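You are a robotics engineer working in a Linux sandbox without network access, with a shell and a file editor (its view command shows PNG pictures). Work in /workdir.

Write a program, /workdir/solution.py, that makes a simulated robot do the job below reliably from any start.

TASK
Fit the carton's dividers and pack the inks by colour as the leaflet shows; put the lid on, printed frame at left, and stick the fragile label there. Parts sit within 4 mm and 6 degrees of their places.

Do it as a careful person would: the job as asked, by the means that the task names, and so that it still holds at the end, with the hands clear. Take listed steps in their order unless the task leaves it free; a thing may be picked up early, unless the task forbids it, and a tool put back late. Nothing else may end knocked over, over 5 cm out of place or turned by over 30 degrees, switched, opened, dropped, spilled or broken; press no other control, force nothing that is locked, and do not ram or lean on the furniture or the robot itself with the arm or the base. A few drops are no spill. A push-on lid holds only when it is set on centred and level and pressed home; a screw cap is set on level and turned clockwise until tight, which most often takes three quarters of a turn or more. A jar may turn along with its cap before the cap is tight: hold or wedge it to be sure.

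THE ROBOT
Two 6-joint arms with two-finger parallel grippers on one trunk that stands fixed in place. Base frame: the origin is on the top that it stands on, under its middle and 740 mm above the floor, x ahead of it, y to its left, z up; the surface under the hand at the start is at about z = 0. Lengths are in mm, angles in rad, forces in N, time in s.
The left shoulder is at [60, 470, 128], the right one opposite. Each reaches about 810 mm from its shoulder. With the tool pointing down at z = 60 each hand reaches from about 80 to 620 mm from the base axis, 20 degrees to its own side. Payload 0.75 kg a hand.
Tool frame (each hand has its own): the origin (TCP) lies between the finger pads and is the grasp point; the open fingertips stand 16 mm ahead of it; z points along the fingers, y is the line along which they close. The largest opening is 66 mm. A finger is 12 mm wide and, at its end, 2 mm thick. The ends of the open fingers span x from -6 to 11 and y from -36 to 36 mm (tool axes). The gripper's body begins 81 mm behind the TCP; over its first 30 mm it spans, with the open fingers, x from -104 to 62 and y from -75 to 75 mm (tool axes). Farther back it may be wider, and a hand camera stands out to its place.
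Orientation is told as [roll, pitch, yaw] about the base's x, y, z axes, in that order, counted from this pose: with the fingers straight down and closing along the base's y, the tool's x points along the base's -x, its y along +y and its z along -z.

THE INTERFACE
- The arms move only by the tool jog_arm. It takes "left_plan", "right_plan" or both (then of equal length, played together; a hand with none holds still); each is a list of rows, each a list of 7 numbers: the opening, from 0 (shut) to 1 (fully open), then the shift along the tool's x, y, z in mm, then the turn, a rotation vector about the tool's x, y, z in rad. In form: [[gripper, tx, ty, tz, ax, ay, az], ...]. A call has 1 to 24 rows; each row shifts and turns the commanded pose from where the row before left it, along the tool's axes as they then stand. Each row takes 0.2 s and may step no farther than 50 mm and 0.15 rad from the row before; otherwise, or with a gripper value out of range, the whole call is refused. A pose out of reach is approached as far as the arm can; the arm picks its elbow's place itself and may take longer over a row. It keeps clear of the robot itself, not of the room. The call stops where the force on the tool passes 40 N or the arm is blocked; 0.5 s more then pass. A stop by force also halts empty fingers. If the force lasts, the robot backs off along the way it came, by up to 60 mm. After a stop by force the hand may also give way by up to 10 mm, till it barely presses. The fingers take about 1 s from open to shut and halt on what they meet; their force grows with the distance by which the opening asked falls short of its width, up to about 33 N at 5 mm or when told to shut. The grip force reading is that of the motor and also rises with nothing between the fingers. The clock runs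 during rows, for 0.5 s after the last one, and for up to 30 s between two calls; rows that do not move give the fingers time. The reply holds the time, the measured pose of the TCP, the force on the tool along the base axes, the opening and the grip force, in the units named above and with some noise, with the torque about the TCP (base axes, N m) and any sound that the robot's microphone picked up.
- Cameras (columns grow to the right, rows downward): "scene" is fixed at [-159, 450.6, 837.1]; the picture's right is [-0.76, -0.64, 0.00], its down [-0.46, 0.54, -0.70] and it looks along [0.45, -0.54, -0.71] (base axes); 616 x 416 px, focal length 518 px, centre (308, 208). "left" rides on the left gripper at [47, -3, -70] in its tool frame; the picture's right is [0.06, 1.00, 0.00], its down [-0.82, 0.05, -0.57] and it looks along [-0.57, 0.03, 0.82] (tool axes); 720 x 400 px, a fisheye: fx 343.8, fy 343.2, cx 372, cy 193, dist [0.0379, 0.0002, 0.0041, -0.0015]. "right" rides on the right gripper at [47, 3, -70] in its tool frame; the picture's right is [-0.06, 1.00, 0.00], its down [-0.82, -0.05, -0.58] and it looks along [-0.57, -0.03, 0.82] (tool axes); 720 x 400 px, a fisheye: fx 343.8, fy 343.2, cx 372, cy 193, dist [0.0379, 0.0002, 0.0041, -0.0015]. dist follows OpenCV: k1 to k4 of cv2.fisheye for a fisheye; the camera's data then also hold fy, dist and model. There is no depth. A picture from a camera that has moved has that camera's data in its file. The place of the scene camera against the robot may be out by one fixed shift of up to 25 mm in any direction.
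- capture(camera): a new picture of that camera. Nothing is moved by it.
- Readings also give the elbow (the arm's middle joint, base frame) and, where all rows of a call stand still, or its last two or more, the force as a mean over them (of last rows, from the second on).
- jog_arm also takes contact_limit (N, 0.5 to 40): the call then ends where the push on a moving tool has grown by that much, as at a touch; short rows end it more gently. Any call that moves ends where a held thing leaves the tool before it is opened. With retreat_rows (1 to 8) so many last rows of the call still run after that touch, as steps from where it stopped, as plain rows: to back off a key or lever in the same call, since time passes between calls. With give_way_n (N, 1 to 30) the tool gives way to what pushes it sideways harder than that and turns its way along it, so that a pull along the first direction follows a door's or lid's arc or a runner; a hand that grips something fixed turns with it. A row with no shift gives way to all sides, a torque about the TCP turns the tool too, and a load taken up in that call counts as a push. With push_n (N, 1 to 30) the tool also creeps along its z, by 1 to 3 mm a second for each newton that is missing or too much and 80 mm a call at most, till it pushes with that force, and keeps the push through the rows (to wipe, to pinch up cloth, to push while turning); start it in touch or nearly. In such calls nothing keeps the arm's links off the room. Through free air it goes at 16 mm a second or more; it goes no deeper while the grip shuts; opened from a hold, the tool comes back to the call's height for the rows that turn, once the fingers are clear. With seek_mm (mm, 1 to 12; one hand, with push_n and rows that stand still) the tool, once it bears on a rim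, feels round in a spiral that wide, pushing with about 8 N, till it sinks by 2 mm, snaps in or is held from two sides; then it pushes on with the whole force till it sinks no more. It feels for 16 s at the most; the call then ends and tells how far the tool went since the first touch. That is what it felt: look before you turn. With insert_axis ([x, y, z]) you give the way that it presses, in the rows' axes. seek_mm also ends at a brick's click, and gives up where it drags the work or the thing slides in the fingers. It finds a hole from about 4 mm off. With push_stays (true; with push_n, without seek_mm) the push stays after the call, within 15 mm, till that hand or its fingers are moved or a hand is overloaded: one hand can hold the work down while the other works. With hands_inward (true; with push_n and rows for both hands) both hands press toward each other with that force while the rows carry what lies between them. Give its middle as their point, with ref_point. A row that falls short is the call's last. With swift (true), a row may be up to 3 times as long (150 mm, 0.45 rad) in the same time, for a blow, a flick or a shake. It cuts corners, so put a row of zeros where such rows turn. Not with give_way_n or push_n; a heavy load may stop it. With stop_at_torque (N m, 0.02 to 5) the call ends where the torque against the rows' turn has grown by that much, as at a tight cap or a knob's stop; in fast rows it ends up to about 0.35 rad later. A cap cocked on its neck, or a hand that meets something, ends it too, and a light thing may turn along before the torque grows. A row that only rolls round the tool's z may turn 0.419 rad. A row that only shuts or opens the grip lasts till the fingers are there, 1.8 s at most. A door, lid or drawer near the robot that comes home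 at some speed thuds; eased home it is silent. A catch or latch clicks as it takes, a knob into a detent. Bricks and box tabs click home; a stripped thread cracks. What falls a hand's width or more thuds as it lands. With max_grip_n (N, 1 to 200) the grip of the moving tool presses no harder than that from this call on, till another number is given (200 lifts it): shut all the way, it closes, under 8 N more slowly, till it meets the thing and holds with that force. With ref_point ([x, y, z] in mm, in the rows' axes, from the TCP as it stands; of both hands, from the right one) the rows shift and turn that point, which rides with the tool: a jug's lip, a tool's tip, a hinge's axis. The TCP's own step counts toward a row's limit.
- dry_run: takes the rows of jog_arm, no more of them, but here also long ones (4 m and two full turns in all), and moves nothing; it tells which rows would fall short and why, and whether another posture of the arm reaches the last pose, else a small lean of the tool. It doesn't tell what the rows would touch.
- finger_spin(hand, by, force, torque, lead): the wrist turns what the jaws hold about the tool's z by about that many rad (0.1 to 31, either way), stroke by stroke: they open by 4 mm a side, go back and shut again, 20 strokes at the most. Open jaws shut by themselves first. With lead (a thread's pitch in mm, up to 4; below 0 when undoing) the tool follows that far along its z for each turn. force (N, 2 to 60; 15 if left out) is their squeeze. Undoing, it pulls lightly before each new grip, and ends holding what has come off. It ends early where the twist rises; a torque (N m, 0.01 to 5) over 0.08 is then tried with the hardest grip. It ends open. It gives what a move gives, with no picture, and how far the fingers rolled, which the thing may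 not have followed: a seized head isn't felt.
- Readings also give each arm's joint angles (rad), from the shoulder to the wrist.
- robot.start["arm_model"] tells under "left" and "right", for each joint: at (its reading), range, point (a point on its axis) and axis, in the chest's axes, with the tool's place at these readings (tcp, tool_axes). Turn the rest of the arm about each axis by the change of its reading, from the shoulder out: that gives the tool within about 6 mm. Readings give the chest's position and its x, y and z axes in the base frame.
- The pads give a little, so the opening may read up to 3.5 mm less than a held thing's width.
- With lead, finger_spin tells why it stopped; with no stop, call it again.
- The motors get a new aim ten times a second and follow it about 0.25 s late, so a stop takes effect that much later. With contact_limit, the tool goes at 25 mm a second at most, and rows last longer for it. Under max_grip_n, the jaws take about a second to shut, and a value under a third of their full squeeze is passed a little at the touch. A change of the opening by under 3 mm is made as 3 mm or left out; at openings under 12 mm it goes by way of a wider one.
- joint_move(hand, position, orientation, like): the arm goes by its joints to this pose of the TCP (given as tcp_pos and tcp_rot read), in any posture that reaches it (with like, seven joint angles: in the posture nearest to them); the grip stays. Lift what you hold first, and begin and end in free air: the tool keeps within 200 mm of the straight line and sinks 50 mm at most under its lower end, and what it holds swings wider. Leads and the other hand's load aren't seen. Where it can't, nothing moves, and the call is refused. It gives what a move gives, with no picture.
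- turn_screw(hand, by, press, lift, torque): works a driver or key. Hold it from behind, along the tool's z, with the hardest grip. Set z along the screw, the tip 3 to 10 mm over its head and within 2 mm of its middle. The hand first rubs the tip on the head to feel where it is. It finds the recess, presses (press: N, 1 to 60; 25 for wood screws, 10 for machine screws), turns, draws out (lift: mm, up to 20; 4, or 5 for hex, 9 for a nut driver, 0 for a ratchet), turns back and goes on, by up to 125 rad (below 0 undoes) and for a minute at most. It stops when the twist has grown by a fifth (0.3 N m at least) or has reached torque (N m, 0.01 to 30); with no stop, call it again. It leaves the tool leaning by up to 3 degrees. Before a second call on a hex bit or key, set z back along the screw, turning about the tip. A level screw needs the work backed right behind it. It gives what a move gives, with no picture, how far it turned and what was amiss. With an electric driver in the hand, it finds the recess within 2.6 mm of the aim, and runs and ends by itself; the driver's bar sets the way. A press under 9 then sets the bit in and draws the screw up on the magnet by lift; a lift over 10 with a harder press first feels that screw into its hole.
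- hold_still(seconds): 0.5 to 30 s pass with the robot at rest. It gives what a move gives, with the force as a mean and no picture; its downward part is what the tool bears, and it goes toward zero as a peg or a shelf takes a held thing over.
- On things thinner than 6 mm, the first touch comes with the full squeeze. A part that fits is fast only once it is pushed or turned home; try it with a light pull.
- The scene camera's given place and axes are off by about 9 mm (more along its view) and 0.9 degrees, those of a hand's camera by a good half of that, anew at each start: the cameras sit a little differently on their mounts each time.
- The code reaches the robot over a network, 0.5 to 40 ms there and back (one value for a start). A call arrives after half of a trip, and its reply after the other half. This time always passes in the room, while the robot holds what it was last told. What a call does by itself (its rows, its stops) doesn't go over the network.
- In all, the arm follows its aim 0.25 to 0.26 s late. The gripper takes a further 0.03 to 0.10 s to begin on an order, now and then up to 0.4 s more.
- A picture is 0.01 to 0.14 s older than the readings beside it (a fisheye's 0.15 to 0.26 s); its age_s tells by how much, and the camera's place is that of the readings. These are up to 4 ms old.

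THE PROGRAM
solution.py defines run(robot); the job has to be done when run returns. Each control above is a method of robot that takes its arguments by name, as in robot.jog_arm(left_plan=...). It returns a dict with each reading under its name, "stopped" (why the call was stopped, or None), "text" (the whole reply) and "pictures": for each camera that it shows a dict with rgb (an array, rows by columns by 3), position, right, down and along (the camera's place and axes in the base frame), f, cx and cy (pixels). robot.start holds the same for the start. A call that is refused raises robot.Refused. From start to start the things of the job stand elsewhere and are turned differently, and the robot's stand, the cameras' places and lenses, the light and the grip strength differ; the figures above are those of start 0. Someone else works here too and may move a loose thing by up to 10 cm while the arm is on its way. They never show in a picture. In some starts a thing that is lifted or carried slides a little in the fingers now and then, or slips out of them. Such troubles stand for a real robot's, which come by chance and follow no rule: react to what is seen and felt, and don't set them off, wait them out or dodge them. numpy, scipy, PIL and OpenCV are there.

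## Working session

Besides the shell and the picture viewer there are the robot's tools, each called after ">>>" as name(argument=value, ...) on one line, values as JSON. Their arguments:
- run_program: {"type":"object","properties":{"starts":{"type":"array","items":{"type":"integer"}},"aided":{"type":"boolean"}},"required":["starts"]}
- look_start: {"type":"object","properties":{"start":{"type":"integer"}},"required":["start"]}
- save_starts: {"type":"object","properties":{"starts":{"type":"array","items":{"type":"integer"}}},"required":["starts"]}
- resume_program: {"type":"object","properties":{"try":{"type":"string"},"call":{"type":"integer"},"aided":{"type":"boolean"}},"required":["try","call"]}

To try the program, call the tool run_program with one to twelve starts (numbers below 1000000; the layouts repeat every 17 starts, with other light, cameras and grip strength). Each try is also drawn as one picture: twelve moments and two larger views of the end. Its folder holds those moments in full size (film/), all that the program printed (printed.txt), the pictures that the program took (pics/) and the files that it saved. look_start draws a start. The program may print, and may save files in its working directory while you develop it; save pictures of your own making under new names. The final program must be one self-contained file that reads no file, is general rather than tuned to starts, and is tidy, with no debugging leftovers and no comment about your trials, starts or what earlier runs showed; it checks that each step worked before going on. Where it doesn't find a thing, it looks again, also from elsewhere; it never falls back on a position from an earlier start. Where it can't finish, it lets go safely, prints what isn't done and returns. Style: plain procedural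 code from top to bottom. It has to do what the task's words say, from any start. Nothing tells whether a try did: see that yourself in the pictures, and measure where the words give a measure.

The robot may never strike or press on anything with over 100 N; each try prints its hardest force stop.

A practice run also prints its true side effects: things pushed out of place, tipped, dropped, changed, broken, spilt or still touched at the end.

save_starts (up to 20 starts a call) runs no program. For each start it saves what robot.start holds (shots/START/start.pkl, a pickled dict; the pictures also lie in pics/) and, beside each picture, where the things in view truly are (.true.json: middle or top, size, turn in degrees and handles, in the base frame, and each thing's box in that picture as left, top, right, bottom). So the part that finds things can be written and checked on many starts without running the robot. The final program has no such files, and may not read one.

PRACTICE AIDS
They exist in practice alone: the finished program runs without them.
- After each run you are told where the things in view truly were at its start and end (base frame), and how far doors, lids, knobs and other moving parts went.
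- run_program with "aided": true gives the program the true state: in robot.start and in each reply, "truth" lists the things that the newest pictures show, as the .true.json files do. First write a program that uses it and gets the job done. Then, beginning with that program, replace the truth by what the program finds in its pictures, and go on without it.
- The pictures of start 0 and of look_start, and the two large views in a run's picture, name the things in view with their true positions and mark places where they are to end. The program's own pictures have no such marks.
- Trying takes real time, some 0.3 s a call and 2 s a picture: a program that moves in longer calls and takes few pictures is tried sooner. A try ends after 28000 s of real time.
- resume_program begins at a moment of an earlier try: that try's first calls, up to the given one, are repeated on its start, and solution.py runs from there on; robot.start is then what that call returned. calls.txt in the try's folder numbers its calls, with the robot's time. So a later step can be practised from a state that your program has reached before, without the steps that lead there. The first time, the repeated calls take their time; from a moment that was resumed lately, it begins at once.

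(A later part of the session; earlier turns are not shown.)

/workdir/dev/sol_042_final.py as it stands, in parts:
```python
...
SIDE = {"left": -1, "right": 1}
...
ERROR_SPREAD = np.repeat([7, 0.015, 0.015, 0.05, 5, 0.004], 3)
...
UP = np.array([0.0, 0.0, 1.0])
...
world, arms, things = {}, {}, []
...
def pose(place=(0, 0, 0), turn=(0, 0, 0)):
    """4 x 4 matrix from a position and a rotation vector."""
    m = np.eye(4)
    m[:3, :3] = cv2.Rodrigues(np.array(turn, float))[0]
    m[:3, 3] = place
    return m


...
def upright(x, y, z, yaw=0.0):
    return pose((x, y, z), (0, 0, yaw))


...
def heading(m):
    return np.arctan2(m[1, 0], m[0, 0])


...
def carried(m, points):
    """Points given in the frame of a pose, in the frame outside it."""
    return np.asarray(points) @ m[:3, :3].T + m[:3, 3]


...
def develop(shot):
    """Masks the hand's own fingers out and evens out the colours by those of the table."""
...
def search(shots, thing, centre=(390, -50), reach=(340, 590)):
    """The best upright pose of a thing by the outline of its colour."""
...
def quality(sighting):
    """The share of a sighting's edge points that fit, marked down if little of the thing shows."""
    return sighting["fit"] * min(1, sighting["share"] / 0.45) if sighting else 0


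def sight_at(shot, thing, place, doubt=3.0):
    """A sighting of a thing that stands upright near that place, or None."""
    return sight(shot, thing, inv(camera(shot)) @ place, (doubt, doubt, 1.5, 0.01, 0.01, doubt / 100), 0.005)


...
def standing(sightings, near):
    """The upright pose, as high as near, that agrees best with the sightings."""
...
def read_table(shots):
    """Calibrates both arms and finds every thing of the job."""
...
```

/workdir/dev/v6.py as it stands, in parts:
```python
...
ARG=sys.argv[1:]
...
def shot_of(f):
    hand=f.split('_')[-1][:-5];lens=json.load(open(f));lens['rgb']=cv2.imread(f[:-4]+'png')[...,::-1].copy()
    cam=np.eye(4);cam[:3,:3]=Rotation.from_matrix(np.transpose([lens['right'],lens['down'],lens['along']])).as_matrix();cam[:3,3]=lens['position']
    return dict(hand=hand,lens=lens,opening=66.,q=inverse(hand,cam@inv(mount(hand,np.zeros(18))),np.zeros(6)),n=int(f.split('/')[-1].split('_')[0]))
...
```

>>> run_program(starts=[104,105,106,107,108,109,110,111,112,113,114,115], aided=false)

```text
start 104: the program ran to its end; ended at 986 s after 589 calls; force stops 0; side effects: none; picture: runs/042_start104/film.png
truly, at the start (base frame, mm): shallow carton middle [307.0, -188.0, 31.0], turned -165.0 degrees; long divider middle [372.0, 135.0, 29.0], turned -90.0 degrees; short divider middle [334.0, 135.0, 29.0], turned -90.0 degrees; short divider middle [296.0, 135.0, 29.0], turned -90.0 degrees; short divider middle [258.0, 135.0, 29.0], turned -90.0 degrees; red ink bottle middle [288.0, -421.0, 39.0], turned -151.0 degrees; yellow ink bottle middle [246.0, -500.0, 39.0], turned -158.0 degrees; green ink bottle middle [359.0, -421.0, 39.0], turned -98.0 degrees; blue ink bottle middle [506.0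, -436.0, 39.0], turned 61.0 degrees; green ink bottle middle [507.0, -237.0, 39.0], turned 24.0 degrees; blue ink bottle middle [324.0, -343.0, 39.0], turned 92.0 degrees; red ink bottle middle [129.0, -315.0, 39.0], turned -104.0 degrees; yellow ink bottle middle [148.0, -130.0, 39.0], turned 62.0 degrees; carton lid middle [586.0, 238.0, 38.0], turned -29.0 degrees; fragile label middle [448.0, -121.0, 75.0], turned -89.0 degrees; corner post middle [515.0, 438.0, 50.0], turned -90.0 degrees
truly, at the end (base frame, mm): shallow carton middle [284.0, -47.0, 30.0], turned -93.0 degrees; carton lid middle [284.0, -48.0, 74.0], turned -93.0 degrees; fragile label middle [288.0, 18.0, 88.0], turned -93.0 degrees; desk clock middle [295.0, 372.0, 38.0], turned -180.0 degrees; foam corner middle [285.0, 463.0, 15.0], turned -90.0 degrees; foam corner middle [285.0, 555.0, 15.0], turned -90.0 degrees; foam corner middle [415.0, 463.0, 15.0], turned -90.0 degrees; drying capsule middle [415.0, 375.0, 12.0], turned -90.0 degrees; foam corner middle [415.0, 555.0, 15.0], turned -90.0 degrees; corner post middle [515.0, 438.0, 50.0], turned -90.0 degrees; corner post middle [515.0, 372.0, 50.0], turned -90.0 degrees; corner post middle [515.0, 504.0, 50.0], turned -90.0 degrees; corner post middle [515.0, 570.0, 50.0], turned -90.0 degrees

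start 105: the program ran to its end; ended at 954 s after 579 calls; force stops 0; side effects: none; picture: runs/042_start105/film.png
truly, at the start (base frame, mm): shallow carton middle [293.0, -61.0, 31.0], turned -90.0 degrees; long divider middle [372.0, 185.0, 29.0], turned -90.0 degrees; short divider middle [334.0, 185.0, 29.0], turned -90.0 degrees; short divider middle [296.0, 185.0, 29.0], turned -90.0 degrees; short divider middle [258.0, 185.0, 29.0], turned -90.0 degrees; red ink bottle middle [491.0, -440.0, 39.0], turned 173.0 degrees; yellow ink bottle middle [263.0, -238.0, 39.0], turned -87.0 degrees; green ink bottle middle [133.0, 11.0, 39.0], turned 43.0 degrees; blue ink bottle middle [497.0, -251.0, 39.0], turned -14.0 degrees; green ink bottle middle [431.0, 12.0, 39.0], turned 167.0 degrees; blue ink bottle middle [127.0, -90.0, 39.0], turned 119.0 degrees; red ink bottle middle [270.0, -521.0, 39.0], turned -148.0 degrees; yellow ink bottle middle [333.0, -339.0, 39.0], turned -23.0 degrees; carton lid middle [555.0, 230.0, 38.0], turned -98.0 degrees; fragile label middle [444.0, -133.0, 75.0], turned -82.0 degrees; label feeder middle [489.0, -127.0, 38.0], turned -82.0 degrees
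truly, at the end (base frame, mm): shallow carton middle [272.0, -14.0, 30.0], turned -91.0 degrees; carton lid middle [273.0, -15.0, 74.0], turned -91.0 degrees; fragile label middle [273.0, 52.0, 88.0], turned -92.0 degrees; desk clock middle [295.0, 422.0, 38.0], turned -180.0 degrees; foam corner middle [285.0, 513.0, 15.0], turned -90.0 degrees; drying capsule middle [415.0, 425.0, 12.0], turned -90.0 degrees; foam corner middle [285.0, 605.0, 15.0], turned -90.0 degrees; foam corner middle [415.0, 513.0, 15.0], turned -90.0 degrees; corner post middle [515.0, 422.0, 50.0], turned -90.0 degrees; foam corner middle [415.0, 605.0, 15.0], turned -90.0 degrees; corner post middle [515.0, 488.0, 50.0], turned -90.0 degrees; corner post middle [515.0, 554.0, 50.0], turned -90.0 degrees; corner post middle [515.0, 620.0, 50.0], turned -90.0 degrees

start 106: the program ran to its end; ended at 911 s after 564 calls; force stops 0; side effects: none; picture: runs/042_start106/film.png
truly, at the start (base frame, mm): shallow carton middle [284.0, 28.0, 31.0], turned -165.0 degrees; long divider middle [372.0, 285.0, 29.0], turned -90.0 degrees; short divider middle [334.0, 285.0, 29.0], turned -90.0 degrees; short divider middle [296.0, 285.0, 29.0], turned -90.0 degrees; short divider middle [258.0, 285.0, 29.0], turned -90.0 degrees; red ink bottle middle [388.0, -250.0, 39.0], turned -117.0 degrees; yellow ink bottle middle [287.0, -161.0, 39.0], turned 123.0 degrees; green ink bottle middle [119.0, -17.0, 39.0], turned -29.0 degrees; blue ink bottle middle [450.0, -134.0, 39.0], turned 81.0 degrees; green ink bottle middle [477.0, 132.0, 39.0], turned -70.0 degrees; blue ink bottle middle [171.0, -109.0, 39.0], turned -1.0 degrees; red ink bottle middle [207.0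, -270.0, 39.0], turned -163.0 degrees; yellow ink bottle middle [300.0, -368.0, 39.0], turned -92.0 degrees; carton lid middle [467.0, 335.0, 38.0], turned -91.0 degrees; fragile label middle [430.0, 12.0, 75.0], turned -92.0 degrees; label feeder middle [476.0, 10.0, 38.0], turned -92.0 degrees
truly, at the end (base frame, mm): shallow carton middle [270.0, -26.0, 30.0], turned -92.0 degrees; carton lid middle [270.0, -27.0, 74.0], turned -92.0 degrees; fragile label middle [273.0, 39.0, 88.0], turned -91.0 degrees; desk clock middle [295.0, 522.0, 38.0], turned -180.0 degrees; foam corner middle [285.0, 613.0, 15.0], turned -90.0 degrees; drying capsule middle [415.0, 525.0, 12.0], turned -90.0 degrees; foam corner middle [415.0, 613.0, 15.0], turned -90.0 degrees; corner post middle [515.0, 522.0, 50.0], turned -90.0 degrees; foam corner middle [285.0, 705.0, 15.0], turned -90.0 degrees; corner post middle [515.0, 588.0, 50.0], turned -90.0 degrees; foam corner middle [415.0, 705.0, 15.0], turned -90.0 degrees; corner post middle [515.0, 654.0, 50.0], turned -90.0 degrees

start 107: the program ran to its end; ended at 910 s after 547 calls; force stops 0; side effects: none; picture: runs/042_start107/film.png
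truly, at the start (base frame, mm): shallow carton middle [285.0, -36.0, 31.0], turned -94.0 degrees; long divider middle [372.0, 135.0, 29.0], turned -90.0 degrees; short divider middle [334.0, 135.0, 29.0], turned -90.0 degrees; short divider middle [296.0, 135.0, 29.0], turned -90.0 degrees; short divider middle [258.0, 135.0, 29.0], turned -90.0 degrees; red ink bottle middle [320.0, -397.0, 39.0], turned 129.0 degrees; yellow ink bottle middle [228.0, -474.0, 39.0], turned -99.0 degrees; green ink bottle middle [173.0, -291.0, 39.0], turned 2.0 degrees; blue ink bottle middle [152.0, -125.0, 39.0], turned -22.0 degrees; green ink bottle middle [392.0, -420.0, 39.0], turned -50.0 degrees; blue ink bottle middle [475.0, -439.0, 39.0], turned 38.0 degrees; red ink bottle middle [470.0, -537.0, 39.0], turned 118.0 degrees; yellow ink bottle middle [436.0, -196.0, 39.0], turned 171.0 degrees; carton lid middle [543.0, 136.0, 38.0], turned 158.0 degrees; fragile label middle [428.0, -73.0, 75.0], turned -89.0 degrees; label feeder middle [474.0, -72.0, 38.0], turned -89.0 degrees
truly, at the end (base frame, mm): shallow carton middle [274.0, -125.0, 30.0], turned -90.0 degrees; carton lid middle [275.0, -126.0, 74.0], turned -90.0 degrees; fragile label middle [277.0, -59.0, 88.0], turned -90.0 degrees; desk clock middle [295.0, 372.0, 38.0], turned -180.0 degrees; foam corner middle [285.0, 463.0, 15.0], turned -90.0 degrees; foam corner middle [415.0, 463.0, 15.0], turned -90.0 degrees; drying capsule middle [415.0, 375.0, 12.0], turned -90.0 degrees; foam corner middle [415.0, 555.0, 15.0], turned -90.0 degrees; corner post middle [515.0, 438.0, 50.0], turned -90.0 degrees; corner post middle [515.0, 372.0, 50.0], turned -90.0 degrees; corner post middle [515.0, 504.0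, 50.0], turned -90.0 degrees; corner post middle [515.0, 570.0, 50.0], turned -90.0 degrees

start 108: the program ran to its end; ended at 1022 s after 646 calls; force stops 0; side effects: none; picture: runs/042_start108/film.png
truly, at the start (base frame, mm): shallow carton middle [303.0, 29.0, 31.0], turned -89.0 degrees; long divider middle [372.0, 285.0, 29.0], turned -90.0 degrees; short divider middle [334.0, 285.0, 29.0], turned -90.0 degrees; short divider middle [296.0, 285.0, 29.0], turned -90.0 degrees; short divider middle [258.0, 285.0, 29.0], turned -90.0 degrees; red ink bottle middle [99.0, -68.0, 39.0], turned 129.0 degrees; yellow ink bottle middle [335.0, -409.0, 39.0], turned -72.0 degrees; green ink bottle middle [126.0, -341.0, 39.0], turned 16.0 degrees; blue ink bottle middle [155.0, -150.0, 39.0], turned 163.0 degrees; green ink bottle middle [290.0, -185.0, 39.0], turned 127.0 degrees; blue ink bottle middle [477.0, -235.0, 39.0], turned 21.0 degrees; red ink bottle middle [179.0, -89.0, 39.0], turned 7.0 degrees; yellow ink bottle middle [372.0, -201.0, 39.0], turned 105.0 degrees; carton lid middle [467.0, 273.0, 38.0], turned -87.0 degrees; fragile label middle [430.0, -6.0, 75.0], turned -86.0 degrees; label feeder middle [476.0, -2.0, 38.0], turned -86.0 degrees
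truly, at the end (base frame, mm): shallow carton middle [273.0, 31.0, 30.0], turned -93.0 degrees; carton lid middle [273.0, 29.0, 74.0], turned -93.0 degrees; fragile label middle [276.0, 96.0, 88.0], turned -93.0 degrees; desk clock middle [295.0, 522.0, 38.0], turned -180.0 degrees; foam corner middle [285.0, 613.0, 15.0], turned -90.0 degrees; drying capsule middle [415.0, 525.0, 12.0], turned -90.0 degrees; foam corner middle [415.0, 613.0, 15.0], turned -90.0 degrees; corner post middle [515.0, 522.0, 50.0], turned -90.0 degrees; corner post middle [515.0, 588.0, 50.0], turned -90.0 degrees; foam corner middle [415.0, 705.0, 15.0], turned -90.0 degrees; corner post middle [515.0, 654.0, 50.0], turned -90.0 degrees

start 109: the program ran to its end; ended at 991 s after 607 calls; force stops 0; side effects: none; picture: runs/042_start109/film.png
truly, at the start (base frame, mm): shallow carton middle [293.0, 54.0, 31.0], turned 96.0 degrees; long divider middle [322.0, 285.0, 29.0], turned -90.0 degrees; short divider middle [284.0, 285.0, 29.0], turned -90.0 degrees; short divider middle [246.0, 285.0, 29.0], turned -90.0 degrees; short divider middle [208.0, 285.0, 29.0], turned -90.0 degrees; red ink bottle middle [476.0, -159.0, 39.0], turned 92.0 degrees; yellow ink bottle middle [249.0, -156.0, 39.0], turned -64.0 degrees; green ink bottle middle [337.0, -148.0, 39.0], turned -175.0 degrees; blue ink bottle middle [369.0, -388.0, 39.0], turned 50.0 degrees; green ink bottle middle [140.0, 16.0, 39.0], turned 142.0 degrees; blue ink bottle middle [151.0, -151.0, 39.0], turned 87.0 degrees; red ink bottle middle [249.0, -343.0, 39.0], turned 15.0 degrees; yellow ink bottle middle [405.0, -276.0, 39.0], turned 150.0 degrees; carton lid middle [488.0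, 373.0, 38.0], turned 27.0 degrees; fragile label middle [400.0, 10.0, 75.0], turned -90.0 degrees; label feeder middle [446.0, 10.0, 38.0], turned -90.0 degrees
truly, at the end (base frame, mm): shallow carton middle [260.0, -19.0, 30.0], turned -90.0 degrees; carton lid middle [259.0, -21.0, 74.0], turned -90.0 degrees; fragile label middle [257.0, 45.0, 88.0], turned -88.0 degrees; desk clock middle [245.0, 522.0, 38.0], turned -180.0 degrees; drying capsule middle [365.0, 525.0, 12.0], turned -90.0 degrees; foam corner middle [235.0, 613.0, 15.0], turned -90.0 degrees; corner post middle [465.0, 522.0, 50.0], turned -90.0 degrees; foam corner middle [365.0, 613.0, 15.0], turned -90.0 degrees; corner post middle [465.0, 588.0, 50.0], turned -90.0 degrees; foam corner middle [235.0, 705.0, 15.0], turned -90.0 degrees; corner post middle [465.0, 654.0, 50.0], turned -90.0 degrees; foam corner middle [365.0, 705.0, 15.0], turned -90.0 degrees; corner post middle [465.0, 720.0, 50.0], turned -90.0 degrees

start 110: the program ran to its end; ended at 864 s after 527 calls; force stops 0; side effects: none; picture: runs/042_start110/film.png
truly, at the start (base frame, mm): shallow carton middle [303.0, 21.0, 31.0], turned -93.0 degrees; long divider middle [372.0, 285.0, 29.0], turned -90.0 degrees; short divider middle [334.0, 285.0, 29.0], turned -90.0 degrees; short divider middle [296.0, 285.0, 29.0], turned -90.0 degrees; short divider middle [258.0, 285.0, 29.0], turned -90.0 degrees; red ink bottle middle [427.0, -388.0, 39.0], turned 113.0 degrees; yellow ink bottle middle [421.0, -217.0, 39.0], turned -74.0 degrees; green ink bottle middle [448.0, -101.0, 39.0], turned -96.0 degrees; blue ink bottle middle [261.0, -225.0, 39.0], turned -86.0 degrees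; green ink bottle middle [181.0, -46.0, 39.0], turned -97.0 degrees; blue ink bottle middle [249.0, -153.0, 39.0], turned -124.0 degrees; red ink bottle middle [379.0, -149.0, 39.0], turned -81.0 degrees; yellow ink bottle middle [285.0, -294.0, 39.0], turned 75.0 degrees; carton lid middle [466.0, 302.0, 38.0], turned -98.0 degrees; fragile label middle [415.0, 11.0, 75.0], turned -92.0 degrees; label feeder middle [461.0, 10.0, 38.0], turned -92.0 degrees
truly, at the end (base frame, mm): shallow carton middle [273.0, -22.0, 30.0], turned -92.0 degrees; carton lid middle [273.0, -24.0, 74.0], turned -92.0 degrees; fragile label middle [274.0, 42.0, 88.0], turned -92.0 degrees; desk clock middle [295.0, 522.0, 38.0], turned -180.0 degrees; drying capsule middle [415.0, 525.0, 12.0], turned -90.0 degrees; foam corner middle [415.0, 613.0, 15.0], turned -90.0 degrees; corner post middle [515.0, 522.0, 50.0], turned -90.0 degrees; corner post middle [515.0, 588.0, 50.0], turned -90.0 degrees; corner post middle [515.0, 654.0, 50.0], turned -90.0 degrees

start 111: the program ran to its end; ended at 876 s after 533 calls; force stops 0; side effects: none; picture: runs/042_start111/film.png
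truly, at the start (base frame, mm): shallow carton middle [290.0, -32.0, 31.0], turned -26.0 degrees; long divider middle [372.0, 285.0, 29.0], turned -90.0 degrees; short divider middle [334.0, 285.0, 29.0], turned -90.0 degrees; short divider middle [296.0, 285.0, 29.0], turned -90.0 degrees; short divider middle [258.0, 285.0, 29.0], turned -90.0 degrees; red ink bottle middle [492.0, -172.0, 39.0], turned -179.0 degrees; yellow ink bottle middle [339.0, -301.0, 39.0], turned -70.0 degrees; green ink bottle middle [263.0, -419.0, 39.0], turned 125.0 degrees; blue ink bottle middle [554.0, -221.0, 39.0], turned -5.0 degrees; green ink bottle middle [424.0, -166.0, 39.0], turned -168.0 degrees; blue ink bottle middle [191.0, -345.0, 39.0], turned -33.0 degrees; red ink bottle middle [358.0, -383.0, 39.0], turned -117.0 degrees; yellow ink bottle middle [90.0, -181.0, 39.0], turned -16.0 degrees; carton lid middle [569.0, 391.0, 38.0], turned -13.0 degrees; fragile label middle [443.0, 48.0, 75.0], turned -95.0 degrees; label feeder middle [489.0, 44.0, 38.0], turned -95.0 degrees
truly, at the end (base frame, mm): shallow carton middle [270.0, -22.0, 30.0], turned -91.0 degrees; carton lid middle [271.0, -23.0, 74.0], turned -91.0 degrees; fragile label middle [270.0, 43.0, 88.0], turned -91.0 degrees; desk clock middle [295.0, 522.0, 38.0], turned -180.0 degrees; drying capsule middle [415.0, 525.0, 12.0], turned -90.0 degrees; foam corner middle [415.0, 613.0, 15.0], turned -90.0 degrees; corner post middle [515.0, 522.0, 50.0], turned -90.0 degrees; corner post middle [515.0, 588.0, 50.0], turned -90.0 degrees; corner post middle [515.0, 654.0, 50.0], turned -90.0 degrees

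start 112: the program ran to its end; ended at 884 s after 548 calls; force stops 0; side effects: none; picture: runs/042_start112/film.png
truly, at the start (base frame, mm): shallow carton middle [294.0, -42.0, 31.0], turned -178.0 degrees; long divider middle [372.0, 285.0, 29.0], turned -90.0 degrees; short divider middle [334.0, 285.0, 29.0], turned -90.0 degrees; short divider middle [296.0, 285.0, 29.0], turned -90.0 degrees; short divider middle [258.0, 285.0, 29.0], turned -90.0 degrees; red ink bottle middle [449.0, -204.0, 39.0], turned -145.0 degrees; yellow ink bottle middle [141.0, -140.0, 39.0], turned 114.0 degrees; green ink bottle middle [518.0, -222.0, 39.0], turned 96.0 degrees; blue ink bottle middle [361.0, -207.0, 39.0], turned -10.0 degrees; green ink bottle middle [263.0, -157.0, 39.0], turned -82.0 degrees; blue ink bottle middle [405.0, -131.0, 39.0], turned -100.0 degrees; red ink bottle middle [414.0, -320.0, 39.0], turned 115.0 degrees; yellow ink bottle middle [266.0, -330.0, 39.0], turned -52.0 degrees; carton lid middle [497.0, 378.0, 38.0], turned -82.0 degrees; fragile label middle [450.0, 10.0, 75.0], turned -90.0 degrees; label feeder middle [496.0, 10.0, 38.0], turned -90.0 degrees
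truly, at the end (base frame, mm): shallow carton middle [283.0, -22.0, 30.0], turned -92.0 degrees; carton lid middle [283.0, -23.0, 74.0], turned -92.0 degrees; fragile label middle [284.0, 43.0, 88.0], turned -91.0 degrees; desk clock middle [295.0, 522.0, 38.0], turned -180.0 degrees; foam corner middle [285.0, 613.0, 15.0], turned -90.0 degrees; drying capsule middle [415.0, 525.0, 12.0], turned -90.0 degrees; foam corner middle [415.0, 613.0, 15.0], turned -90.0 degrees; corner post middle [515.0, 522.0, 50.0], turned -90.0 degrees; corner post middle [515.0, 588.0, 50.0], turned -90.0 degrees; foam corner middle [415.0, 705.0, 15.0], turned -90.0 degrees; corner post middle [515.0, 654.0, 50.0], turned -90.0 degrees

start 113: the program ran to its end; ended at 1021 s after 618 calls; force stops 0; side effects: none; picture: runs/042_start113/film.png
truly, at the start (base frame, mm): shallow carton middle [316.0, -68.0, 31.0], turned -43.0 degrees; long divider middle [372.0, 235.0, 29.0], turned -90.0 degrees; short divider middle [334.0, 235.0, 29.0], turned -90.0 degrees; short divider middle [296.0, 235.0, 29.0], turned -90.0 degrees; short divider middle [258.0, 235.0, 29.0], turned -90.0 degrees; red ink bottle middle [479.0, -177.0, 39.0], turned -48.0 degrees; yellow ink bottle middle [158.0, -178.0, 39.0], turned -62.0 degrees; green ink bottle middle [247.0, -230.0, 39.0], turned -30.0 degrees; blue ink bottle middle [443.0, -329.0, 39.0], turned 63.0 degrees; green ink bottle middle [503.0, -261.0, 39.0], turned 30.0 degrees; blue ink bottle middle [339.0, -290.0, 39.0], turned 82.0 degrees; red ink bottle middle [179.0, -333.0, 39.0], turned 117.0 degrees; yellow ink bottle middle [262.0, -470.0, 39.0], turned 24.0 degrees; carton lid middle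 [472.0, 246.0, 38.0], turned 100.0 degrees; fragile label middle [450.0, -40.0, 75.0], turned -90.0 degrees; corner post middle [515.0, 472.0, 50.0], turned -90.0 degrees
truly, at the end (base frame, mm): shallow carton middle [278.0, 36.0, 30.0], turned -92.0 degrees; carton lid middle [279.0, 35.0, 74.0], turned -92.0 degrees; fragile label middle [280.0, 101.0, 88.0], turned -92.0 degrees; desk clock middle [295.0, 472.0, 38.0], turned -180.0 degrees; drying capsule middle [415.0, 475.0, 12.0], turned -90.0 degrees; foam corner middle [415.0, 563.0, 15.0], turned -90.0 degrees; corner post middle [515.0, 472.0, 50.0], turned -90.0 degrees; corner post middle [515.0, 538.0, 50.0], turned -90.0 degrees

start 114: the program ran to its end; ended at 906 s after 552 calls; force stops 0; side effects: none; picture: runs/042_start114/film.png
truly, at the start (base frame, mm): shallow carton middle [290.0, 40.0, 31.0], turned -174.0 degrees; long divider middle [372.0, 285.0, 29.0], turned -90.0 degrees; short divider middle [334.0, 285.0, 29.0], turned -90.0 degrees; short divider middle [296.0, 285.0, 29.0], turned -90.0 degrees; short divider middle [258.0, 285.0, 29.0], turned -90.0 degrees; red ink bottle middle [130.0, -74.0, 39.0], turned 30.0 degrees; yellow ink bottle middle [355.0, -411.0, 39.0], turned -9.0 degrees; green ink bottle middle [146.0, -201.0, 39.0], turned 87.0 degrees; blue ink bottle middle [325.0, -263.0, 39.0], turned -30.0 degrees; green ink bottle middle [487.0, -184.0, 39.0], turned 110.0 degrees; blue ink bottle middle [413.0, -135.0, 39.0], turned -5.0 degrees; red ink bottle middle [310.0, -329.0, 39.0], turned 93.0 degrees; yellow ink bottle middle [239.0, -268.0, 39.0], turned 82.0 degrees; carton lid middle [572.0, 364.0, 38.0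], turned 137.0 degrees; fragile label middle [438.0, 74.0, 75.0], turned -82.0 degrees; label feeder middle [483.0, 80.0, 38.0], turned -82.0 degrees
truly, at the end (base frame, mm): shallow carton middle [277.0, -21.0, 30.0], turned -91.0 degrees; carton lid middle [277.0, -22.0, 74.0], turned -91.0 degrees; fragile label middle [278.0, 44.0, 88.0], turned -91.0 degrees; corner post middle [515.0, 522.0, 50.0], turned -90.0 degrees

start 115: the program ran to its end; ended at 983 s after 580 calls; force stops 0; side effects: none; picture: runs/042_start115/film.png
truly, at the start (base frame, mm): shallow carton middle [343.0, -127.0, 31.0], turned 92.0 degrees; long divider middle [372.0, 135.0, 29.0], turned -90.0 degrees; short divider middle [334.0, 135.0, 29.0], turned -90.0 degrees; short divider middle [296.0, 135.0, 29.0], turned -90.0 degrees; short divider middle [258.0, 135.0, 29.0], turned -90.0 degrees; red ink bottle middle [258.0, -385.0, 39.0], turned 129.0 degrees; yellow ink bottle middle [174.0, -323.0, 39.0], turned 137.0 degrees; green ink bottle middle [102.0, -345.0, 39.0], turned 96.0 degrees; blue ink bottle middle [362.0, -389.0, 39.0], turned -156.0 degrees; green ink bottle middle [251.0, -552.0, 39.0], turned -77.0 degrees; blue ink bottle middle [481.0, -381.0, 39.0], turned -168.0 degrees; red ink bottle middle [450.0, -120.0, 39.0], turned 35.0 degrees; yellow ink bottle middle [157.0, -96.0, 39.0], turned 80.0 degrees; carton lid middle [569.0, 191.0, 38.0], turned -165.0 degrees; fragile label middle [443.0, -251.0, 75.0], turned -87.0 degrees; corner post middle [515.0, 438.0, 50.0], turned -90.0 degrees
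truly, at the end (base frame, mm): shallow carton middle [282.0, -45.0, 30.0], turned -90.0 degrees; carton lid middle [282.0, -46.0, 74.0], turned -90.0 degrees; fragile label middle [282.0, 21.0, 88.0], turned -91.0 degrees; corner post middle [515.0, 372.0, 50.0], turned -90.0 degrees; label feeder middle [489.0, -249.0, 38.0], turned -87.0 degrees
```

```bash
cd /workdir; cat dev/v6.py; cat dev/v7.py | head -40; for d in runs/042_*; do echo "$d printed: [$(cat $d/printed.txt | head -3)] pics $(ls $d/pics/*.png | wc -l) stops: $(grep -c -i -E 'left the tool|stopped' $d/calls.txt)"; done
```

```text
"""From the pictures of a run of the final build: where the bottles and dividers sit in the carton. v6.py RUN start..."""
import sys,json,glob,pickle
ARG=sys.argv[1:]
exec(open('/workdir/solution.py').read())
np.set_printoptions(precision=1,suppress=True,linewidth=220)
def shot_of(f):
    hand=f.split('_')[-1][:-5];lens=json.load(open(f));lens['rgb']=cv2.imread(f[:-4]+'png')[...,::-1].copy()
    cam=np.eye(4);cam[:3,:3]=Rotation.from_matrix(np.transpose([lens['right'],lens['down'],lens['along']])).as_matrix();cam[:3,3]=lens['position']
    return dict(hand=hand,lens=lens,opening=66.,q=inverse(hand,cam@inv(mount(hand,np.zeros(18))),np.zeros(6)),n=int(f.split('/')[-1].split('_')[0]))
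for s in ARG[1:]:
    s,ex,ey,eyaw=map(int,s.split(','))
    run='/workdir/runs/%s_start%s'%(ARG[0],s)
    F=sorted((f for f in glob.glob(run+'/pics/*.json') if '/000_' not in f and 'true' not in f),key=lambda f:int(f.split('/')[-1].split('_')[0]))
    for h in SIDE: arms[h]=dict(errors=np.zeros(18),gain=np.float32(1))
    read_table([shot_of(f) for f in F[:20]])
    C=world['carton'];C['pose']=upright(270,0,3,-np.pi/2);things[:]=[C]
    rows,best=[],None
    for f in F[::-1][:40]:
        sh=develop(shot_of(f))
        place=upright(ex,ey,3,np.radians(eyaw));g=max((sight_at(sh,C,pose((*d,0))@place,4) for d in ((0,0),(6,0),(-6,0),(0,6),(0,-6))),key=quality)
        if quality(g)<0.6: continue
        P=standing([g],place);g=sight_at(sh,C,P,1.5);P=standing([g],P);off=[]
        for x,y,c in CELLS:
            b=dict(kind='bottle',colour=c,pose=P@upright(x,y,3));k=sight_at(sh,b,b['pose'],2)
            px=pixels_of(sh,carried(b['pose'],grid(np.arange(-5,6,2.5),np.arange(-5,6,2.5),78)))
            ok=quality(k)>0.75 and sample(has_colour(sh['image'],c).astype(np.float32),px).mean()>.5
            off.append(carried(inv(P),standing([k],b['pose'])[:3,3])[:2]-(x,y) if ok else (np.nan,np.nan))
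        off=np.array(off);n=np.isfinite(off[:,0]).sum()
        if n>=5:
            rows.append(off)
            if best is None or n>best[0] and best[0]<8:
                # view from above, at the caps' height: the carton's left at left, its back at the top
                pts=carried(P,grid(np.arange(-115,115,.6),np.arange(70,-70,-.6),70)).transpose(1,0,2)
                best=(n,sh['n'],sample(sh['image'],pixels_of(sh,pts)).clip(0,255).astype(np.uint8)[...,::-1].copy())
        if len(rows)>=4: break
    if not best: print(s,'nothing');continue
    M=np.array([np.median([r[k] for r in rows if np.isfinite(r[k,0])][:3] or [(np.nan,np.nan)],0) for k in range(8)])
    print(s,'pic',best[1],'caps',best[0],'offsets',np.hypot(*M.T),flush=True)
    cv2.putText(best[2],str(s),(3,16),0,.6,(255,0,255),2);cv2.imwrite('/tmp/top_%s.png'%s,best[2])
import sys
MODE,S=sys.argv[1],range(*map(int,sys.argv[2:]));sys.argv=['x','lib'] if MODE=='real' else ['x']
exec(open('/workdir/dev/mock.py' if MODE=='real' else '/workdir/dev/v2.py').read())
full=grips
for s in S:
    layout(s);g=carton_goal();put_at(world['carton'],g);things[:]=[t for t in things if t['kind'] not in('bottle','long divider','short divider')]
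    p=choose(world['lid'],raised(g,34))
    if 'hand' in p and not np.allclose(p['grip'],p['putting grip']):
        grips=lambda t:full(t)[:-4] if t['kind']=='lid' else full(t)
        q=choose(world['lid'],raised(g,34));grips=full
        print(s,'side',d(p),'else',d(q),world['lid']['pose'][:2,3].round(),np.degrees(heading(world['lid']['pose'])).round(),flush=True)
    elif MODE=='real' or 'hand' not in p: print(s,d(p),end='; ',flush=True)
runs/042_start104 printed: [] pics 91 stops: 0
runs/042_start105 printed: [] pics 87 stops: 0
runs/042_start106 printed: [] pics 91 stops: 0
runs/042_start107 printed: [] pics 89 stops: 0
runs/042_start108 printed: [] pics 96 stops: 0
runs/042_start109 printed: [] pics 90 stops: 0
runs/042_start110 printed: [] pics 88 stops: 0
runs/042_start111 printed: [] pics 86 stops: 0
runs/042_start112 printed: [] pics 86 stops: 0
runs/042_start113 printed: [] pics 94 stops: 0
runs/042_start114 printed: [] pics 94 stops: 0
runs/042_start115 printed: [] pics 90 stops: 0
```

```bash
cd /workdir && python3 - <<'E'
import numpy as np
R={104:((284,-47,-93),(284,-48,-93),(288,18,-93)),105:((272,-14,-91),(273,-15,-91),(273,52,-92)),106:((270,-26,-92),(270,-27,-92),(273,39,-91)),107:((274,-125,-90),(275,-126,-90),(277,-59,-90)),108:((273,31,-93),(273,29,-93),(276,96,-93)),109:((260,-19,-90),(259,-21,-90),(257,45,-88)),110:((273,-22,-92),(273,-24,-92),(274,42,-92)),111:((270,-22,-91),(271,-23,-91),(270,43,-91)),112:((283,-22,-92),(283,-23,-92),(284,43,-91)),113:((278,36,-92),(279,35,-92),(280,101,-92)),114:((277,-21,-91),(277,-22,-91),(278,44,-91)),115:((282,-45,-90),(282,-46,-90),(282,21,-91))}
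for s,(c,l,b) in R.items():
    y=np.radians(l[2]);t=np.array(l[:2])-66.2*np.array([np.cos(y),np.sin(y)])
    print(s,'lid %.1f'%np.hypot(l[0]-c[0],l[1]-c[1]),l[2]-c[2],'label %.1f'%np.linalg.norm(t-b[:2]),b[2]-l[2])
print(' '.join('%d,%d,%d,%d'%(s,*c) for s,(c,_,_) in R.items()))
E
```

```text
104 lid 1.0 0 label 0.5 0
105 lid 1.4 0 label 1.4 -1
106 lid 1.0 0 label 0.7 1
107 lid 1.4 0 label 2.2 0
108 lid 2.0 0 label 1.0 0
109 lid 2.2 0 label 2.0 2
110 lid 2.0 0 label 1.3 0
111 lid 1.4 0 label 2.2 0
112 lid 1.0 0 label 1.3 1
113 lid 1.4 0 label 1.3 0
114 lid 1.0 0 label 0.2 0
115 lid 1.0 0 label 0.8 -1
104,284,-47,-93 105,272,-14,-91 106,270,-26,-92 107,274,-125,-90 108,273,31,-93 109,260,-19,-90 110,273,-22,-92 111,270,-22,-91 112,283,-22,-92 113,278,36,-92 114,277,-21,-91 115,282,-45,-90
```

```bash
cd /workdir && rm -f /tmp/top_*.png; (timeout 560 python3 dev/v6.py 042 104,284,-47,-93 105,272,-14,-91 106,270,-26,-92 107,274,-125,-90 108,273,31,-93 109,260,-19,-90 > /tmp/a.txt 2>&1 &  timeout 560 python3 dev/v6.py 042 110,273,-22,-92 111,270,-22,-91 112,283,-22,-92 113,278,36,-92 114,277,-21,-91 115,282,-45,-90 > /tmp/b.txt 2>&1; wait); cat /tmp/a.txt /tmp/b.txt; python3 - <<'E'
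import cv2,glob,numpy as np
F=sorted(glob.glob('/tmp/top_*.png'));I=[cv2.imread(f) for f in F]
while len(I)%3:I.append(I[0]*0)
cv2.imwrite('/tmp/m.png',np.vstack([np.hstack(I[i:i+3]) for i in range(0,len(I),3)]))
E
```

```text
104 pic 518 caps 8 offsets [0.6 2.4 1.6 1.7 1.8 1.9 0.4 1.5]
105 pic 506 caps 8 offsets [1.4 0.6 1.5 1.3 0.9 1.1 2.3 0.6]
Traceback (most recent call last):
  File "/workdir/dev/v6.py", line 15, in <module>
    read_table([shot_of(f) for f in F[:20]])
    ~~~~~~~~~~^^^^^^^^^^^^^^^^^^^^^^^^^^^^^^
  File "<string>", line 936, in read_table
  File "<string>", line 902, in add_things
Stuck: not found: rack
110 pic 455 caps 8 offsets [1.4 1.  1.7 1.5 1.2 2.  2.2 1.4]
111 pic 457 caps 8 offsets [1.8 1.5 1.8 0.4 0.9 1.7 0.9 1.4]
112 pic 472 caps 8 offsets [1.2 1.3 1.5 2.5 2.3 1.8 0.2 2.8]
113 pic 541 caps 8 offsets [1.3 0.6 1.4 1.1 4.2 1.6 0.1 1.8]
114 pic 455 caps 8 offsets [0.8 0.3 1.  1.4 1.2 1.1 2.7 1.8]
115 pic 488 caps 8 offsets [0.3 1.3 2.3 1.2 1.  2.1 2.2 2.1]
```

View /tmp/m.png

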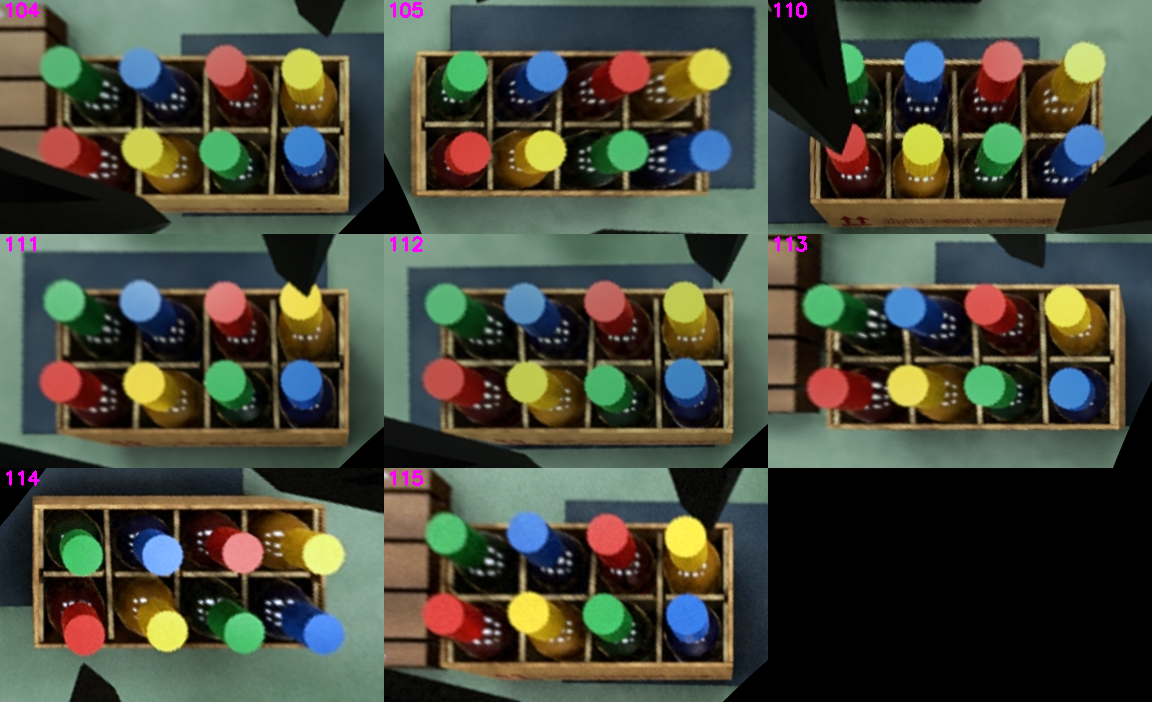

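```bash
cd /workdir && (timeout 500 python3 dev/v6.py 042 107,274,-125,-90 108,273,31,-93 109,260,-19,-90 > /tmp/a.txt 2>&1 &
sed -e 's/if len(rows)>=4: break/if len(rows)>=12: break/' -e 's/^            rows.append(off)/            rows.append(off);print("  pic",sh["n"],sh["hand"],"q %.2f"%quality(g),"blue front",off[4],"all",np.hypot(*off.T))/' dev/v6.py > /tmp/v6b.py; timeout 500 python3 /tmp/v6b.py 042 113,278,36,-92 > /tmp/b.txt 2>&1; wait); cat /tmp/a.txt /tmp/b.txt; ls runs/042_start106/pics | head -50 | tr '\n' ' '; head -50 runs/042_start106/calls.txt | tr '\n' ';'
```

```text
107 pic 450 caps 8 offsets [2.  1.6 1.7 2.5 2.2 2.2 0.1 0.9]
108 pic 575 caps 8 offsets [3.  2.7 3.1 1.  2.2 2.8 2.2 1.3]
109 pic 529 caps 8 offsets [1.2 1.3 1.6 1.1 1.  2.3 1.3 1.3]
  pic 544 left q 0.88 blue front [ 3.3 -2.7] all [1.7 0.6 1.4 1.1 4.2 nan 2.2 2.7]
  pic 541 right q 0.92 blue front [ 0.8 -1.4] all [1.6 2.1 2.2 3.4 1.6 2.2 0.8 1.6]
  pic 507 left q 0.76 blue front [ 5.  -3.3] all [nan 1.8 2.4 0.8 6.  2.  nan nan]
  pic 491 right q 0.94 blue front [ 1.2 -1.6] all [1.3 1.6 1.6 2.6 2.  1.6 0.1 nan]
  pic 456 right q 0.86 blue front [ 1.4 -1.5] all [1.2 1.2 1.4 2.5 2.1 1.4 nan nan]
113 pic 541 caps 8 offsets [1.3 0.6 1.4 1.1 4.2 1.6 0.1 1.8]
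000_left.json 000_left.png 000_right.json 000_right.png 000_scene.json 000_scene.png 005_left.json 005_left.png 007_left.json 007_left.png 010_left.json 010_left.png 012_left.json 012_left.png 015_left.json 015_left.png 019_left.json 019_left.png 021_left.json 021_left.png 024_left.json 024_left.png 028_right.json 028_right.png 030_right.json 030_right.png 033_right.json 033_right.png 035_right.json 035_right.png 038_right.json 038_right.png 040_right.json 040_right.png 043_right.json 043_right.png 047_right.json 047_right.png 049_right.json 049_right.png 052_right.json 052_right.png 054_right.json 054_right.png 057_right.json 057_right.png 061_right.json 061_right.png 063_right.json 063_right.png 1 3.8 s jog_arm;2 6.9 s jog_arm;3 8.4 s jog_arm;4 8.4 s capture;5 10.9 s jog_arm;6 10.9 s capture;7 13.5 s jog_arm;8 13.5 s capture;9 15.8 s jog_arm;10 15.8 s capture;11 19.6 s jog_arm;12 19.6 s capture;13 24.9 s jog_arm;14 26.8 s jog_arm;15 26.8 s capture;16 29.8 s jog_arm;17 29.8 s capture;18 33.7 s jog_arm;19 33.8 s capture;20 38.5 s jog_arm;21 40.0 s jog_arm;22 40.0 s capture;23 42.8 s jog_arm;24 42.8 s capture;25 46.5 s jog_arm;26 46.5 s capture;27 50.2 s jog_arm;28 50.2 s capture;29 52.8 s jog_arm;30 52.8 s capture;31 55.1 s jog_arm;32 55.1 s capture;33 58.9 s jog_arm;34 58.9 s capture;35 64.3 s jog_arm;36 66.2 s jog_arm;37 66.2 s capture;38 69.2 s jog_arm;39 69.2 s capture;40 71.7 s jog_arm;41 71.7 s capture;42 74.2 s jog_arm;43 74.3 s capture;44 78.4 s jog_arm;45 78.4 s capture;46 83.2 s jog_arm;47 118.3 s jog_arm;48 118.3 s capture;49 120.9 s jog_arm;50 120.9 s capture;
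```

```bash
cd /workdir && cat > /tmp/c106.py <<'E'
import sys
src=open('/workdir/dev/v6.py').read().split('for s in ARG[1:]:')[0]
exec(src)
run='/workdir/runs/042_start106'
F=sorted((f for f in glob.glob(run+'/pics/*.json') if '/000_' not in f and 'true' not in f),key=lambda f:int(f.split('/')[-1].split('_')[0]))
for h in SIDE: arms[h]=dict(errors=np.zeros(18),gain=np.float32(1))
S=[shot_of(f) for f in F[:20]]
for s in S: print(s['n'],s['hand'],s['q'].round(2).tolist())
try: read_table(S)
except Stuck as e: print(e)
for h in SIDE: print(h,(arms[h]['errors']/ERROR_SPREAD))
print([(t['kind'],t['pose'][:2,3]) for t in things])
rack=dict(kind='rack',colour='card')
P=search(S,rack);print('search',P[:3,3],np.degrees(heading(P)))
for name,P in(('found',P),('true',upright(372,285,6,-np.pi/2))):
    print(name,np.round([quality(sight_at(s,rack,P,5)) for s in S],2).tolist())
ims=[S[k]['image'].clip(0,255).astype(np.uint8) for k in (1,2,5,7)]
cv2.imwrite('/tmp/m.png',np.vstack([np.hstack(ims[:2]),np.hstack(ims[2:])])[...,::-1])
E
cat > /tmp/c113.py <<'E'
src=open('/workdir/dev/v6.py').read().split('for s in ARG[1:]:')[0]
exec(src)
run='/workdir/runs/042_start113'
F=sorted((f for f in glob.glob(run+'/pics/*.json') if '/000_' not in f and 'true' not in f),key=lambda f:int(f.split('/')[-1].split('_')[0]))
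for h in SIDE: arms[h]=dict(errors=np.zeros(18),gain=np.float32(1))
read_table([shot_of(f) for f in F[:20]]);C=world['carton'];things[:]=[C]
A=np.zeros((3,3));B=np.zeros(3)
for f in F:
    sh=shot_of(f)
    if sh['n'] not in (544,541,507,491,456): continue
    develop(sh);place=upright(278,36,3,np.radians(-92))
    g=max((sight_at(sh,C,pose((*d,0))@place,4) for d in ((0,0),(6,0),(-6,0),(0,6),(0,-6))),key=quality)
    P=standing([g],place);g=sight_at(sh,C,P,1.5);P=standing([g],P)
    b=dict(kind='bottle',colour='blue',pose=P@upright(67.5,-22.5,3));k=sight_at(sh,b,b['pose'],2)
    cam=inv(g['seen_as']);top=carried(cam@k['seen_as'],UP*78);eye=cam[:3,3];u=(top-eye)/norm(top-eye)
    print(sh['n'],sh['hand'],'eye',eye,'ray tilt %.0f'%np.degrees(np.arccos(-u[2])),'at z=81:',(eye+u*(81-eye[2])/u[2])[:2]-(67.5,-22.5))
    M=(np.eye(3)-np.outer(u,u))/norm(top-eye)**2;A+=M;B+=M@eye
print('triangulated offset',np.linalg.solve(A,B)-(67.5,-22.5,81))
E
(python3 /tmp/c106.py > /tmp/a.txt 2>&1 & python3 /tmp/c113.py > /tmp/b.txt 2>&1; wait); cat /tmp/a.txt /tmp/b.txt
```

```text
5 left [-0.5, -0.69, 2.05, 0.0, 1.78, -0.5]
7 left [-0.58, -0.03, 1.62, -0.01, 1.56, -0.58]
10 left [-1.28, -0.25, 1.74, 0.13, 1.56, -0.97]
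12 left [-1.21, 0.32, 1.21, -0.0, 1.62, -1.21]
15 left [-0.98, 0.49, 0.89, 0.01, 1.76, -2.38]
19 left [-0.77, -0.09, 1.68, -0.08, 1.48, 0.8]
21 left [-0.78, 0.45, 1.03, 0.01, 1.66, 1.71]
24 left [-0.3, -0.36, 2.26, -0.75, 1.05, 1.48]
28 right [0.47, -0.69, 2.06, -0.0, 1.78, 0.47]
30 right [0.01, -0.1, 1.68, 0.0, 1.56, 0.01]
33 right [0.48, -0.19, 1.67, 0.0, 1.66, 1.87]
35 right [0.7, 0.05, 1.5, -0.0, 1.59, 0.7]
38 right [1.28, -0.25, 1.74, -0.12, 1.57, 0.97]
40 right [1.21, 0.32, 1.19, 0.0, 1.63, 1.21]
43 right [0.99, 0.49, 0.9, -0.01, 1.75, 2.39]
47 right [0.77, -0.09, 1.68, 0.08, 1.49, -0.8]
49 right [0.79, 0.45, 1.04, -0.01, 1.66, -1.71]
52 right [0.39, 0.03, 1.53, 0.0, 1.59, -2.31]
54 right [0.0, -0.4, 1.89, -0.0, 1.64, -2.6]
57 right [0.31, -0.35, 2.25, 0.74, 1.05, -1.46]
not found: rack
left [-0.5  0.8 -0.5 -0.4  0.5 -0.1  1.   0.4 -0.4 -0.9  0.9  2.1  0.7  0.3  0.3 -0.5 -0.2  0.2]
right [ 0.2  0.2 -0.6 -0.1 -0.3  0.2  1.1  0.9 -0.6 -1.2 -0.1  0.3 -0.7 -0.3  0.4 -0.1 -0.3  0.2]
[('trunk', array([0., 0.])), ('carton', array([281.6,  25.7]))]
search [202.   8.   6.] 100.0
found [0.12, 0.02, 0.09, 0.21, 0.05, 0.14, 0.09, 0.1, 0.01, 0.0, 0.0, 0.02, 0.2, 0.08, 0.01, 0.11, 0.07, 0.07, 0.0, 0.05]
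true [0.99, 0.98, 1.0, 0.86, 0.98, 0.26, 1.0, 0.0, 0.0, 0.0, 0.0, 0.0, 0.0, 0.89, 0.0, 0.9, 0.32, 0.0, 0.0, 0.86]
456 right eye [ 88.7 -84.5 264.5] ray tilt 19 at z=81: [ 1.4 -1.5]
491 right eye [113.4 -47.5 262.7] ray tilt 16 at z=81: [ 1.3 -1.5]
507 left eye [-226.9   96.5  213.8] ray tilt 68 at z=81: [ 3.7 -2.8]
541 right eye [112.7 -48.6 263.6] ray tilt 15 at z=81: [ 1.2 -1.5]
544 left eye [-113.2   46.6  260.5] ray tilt 48 at z=81: [ 2.3 -1.8]
triangulated offset [ 1.5 -1.7  0.9]
```

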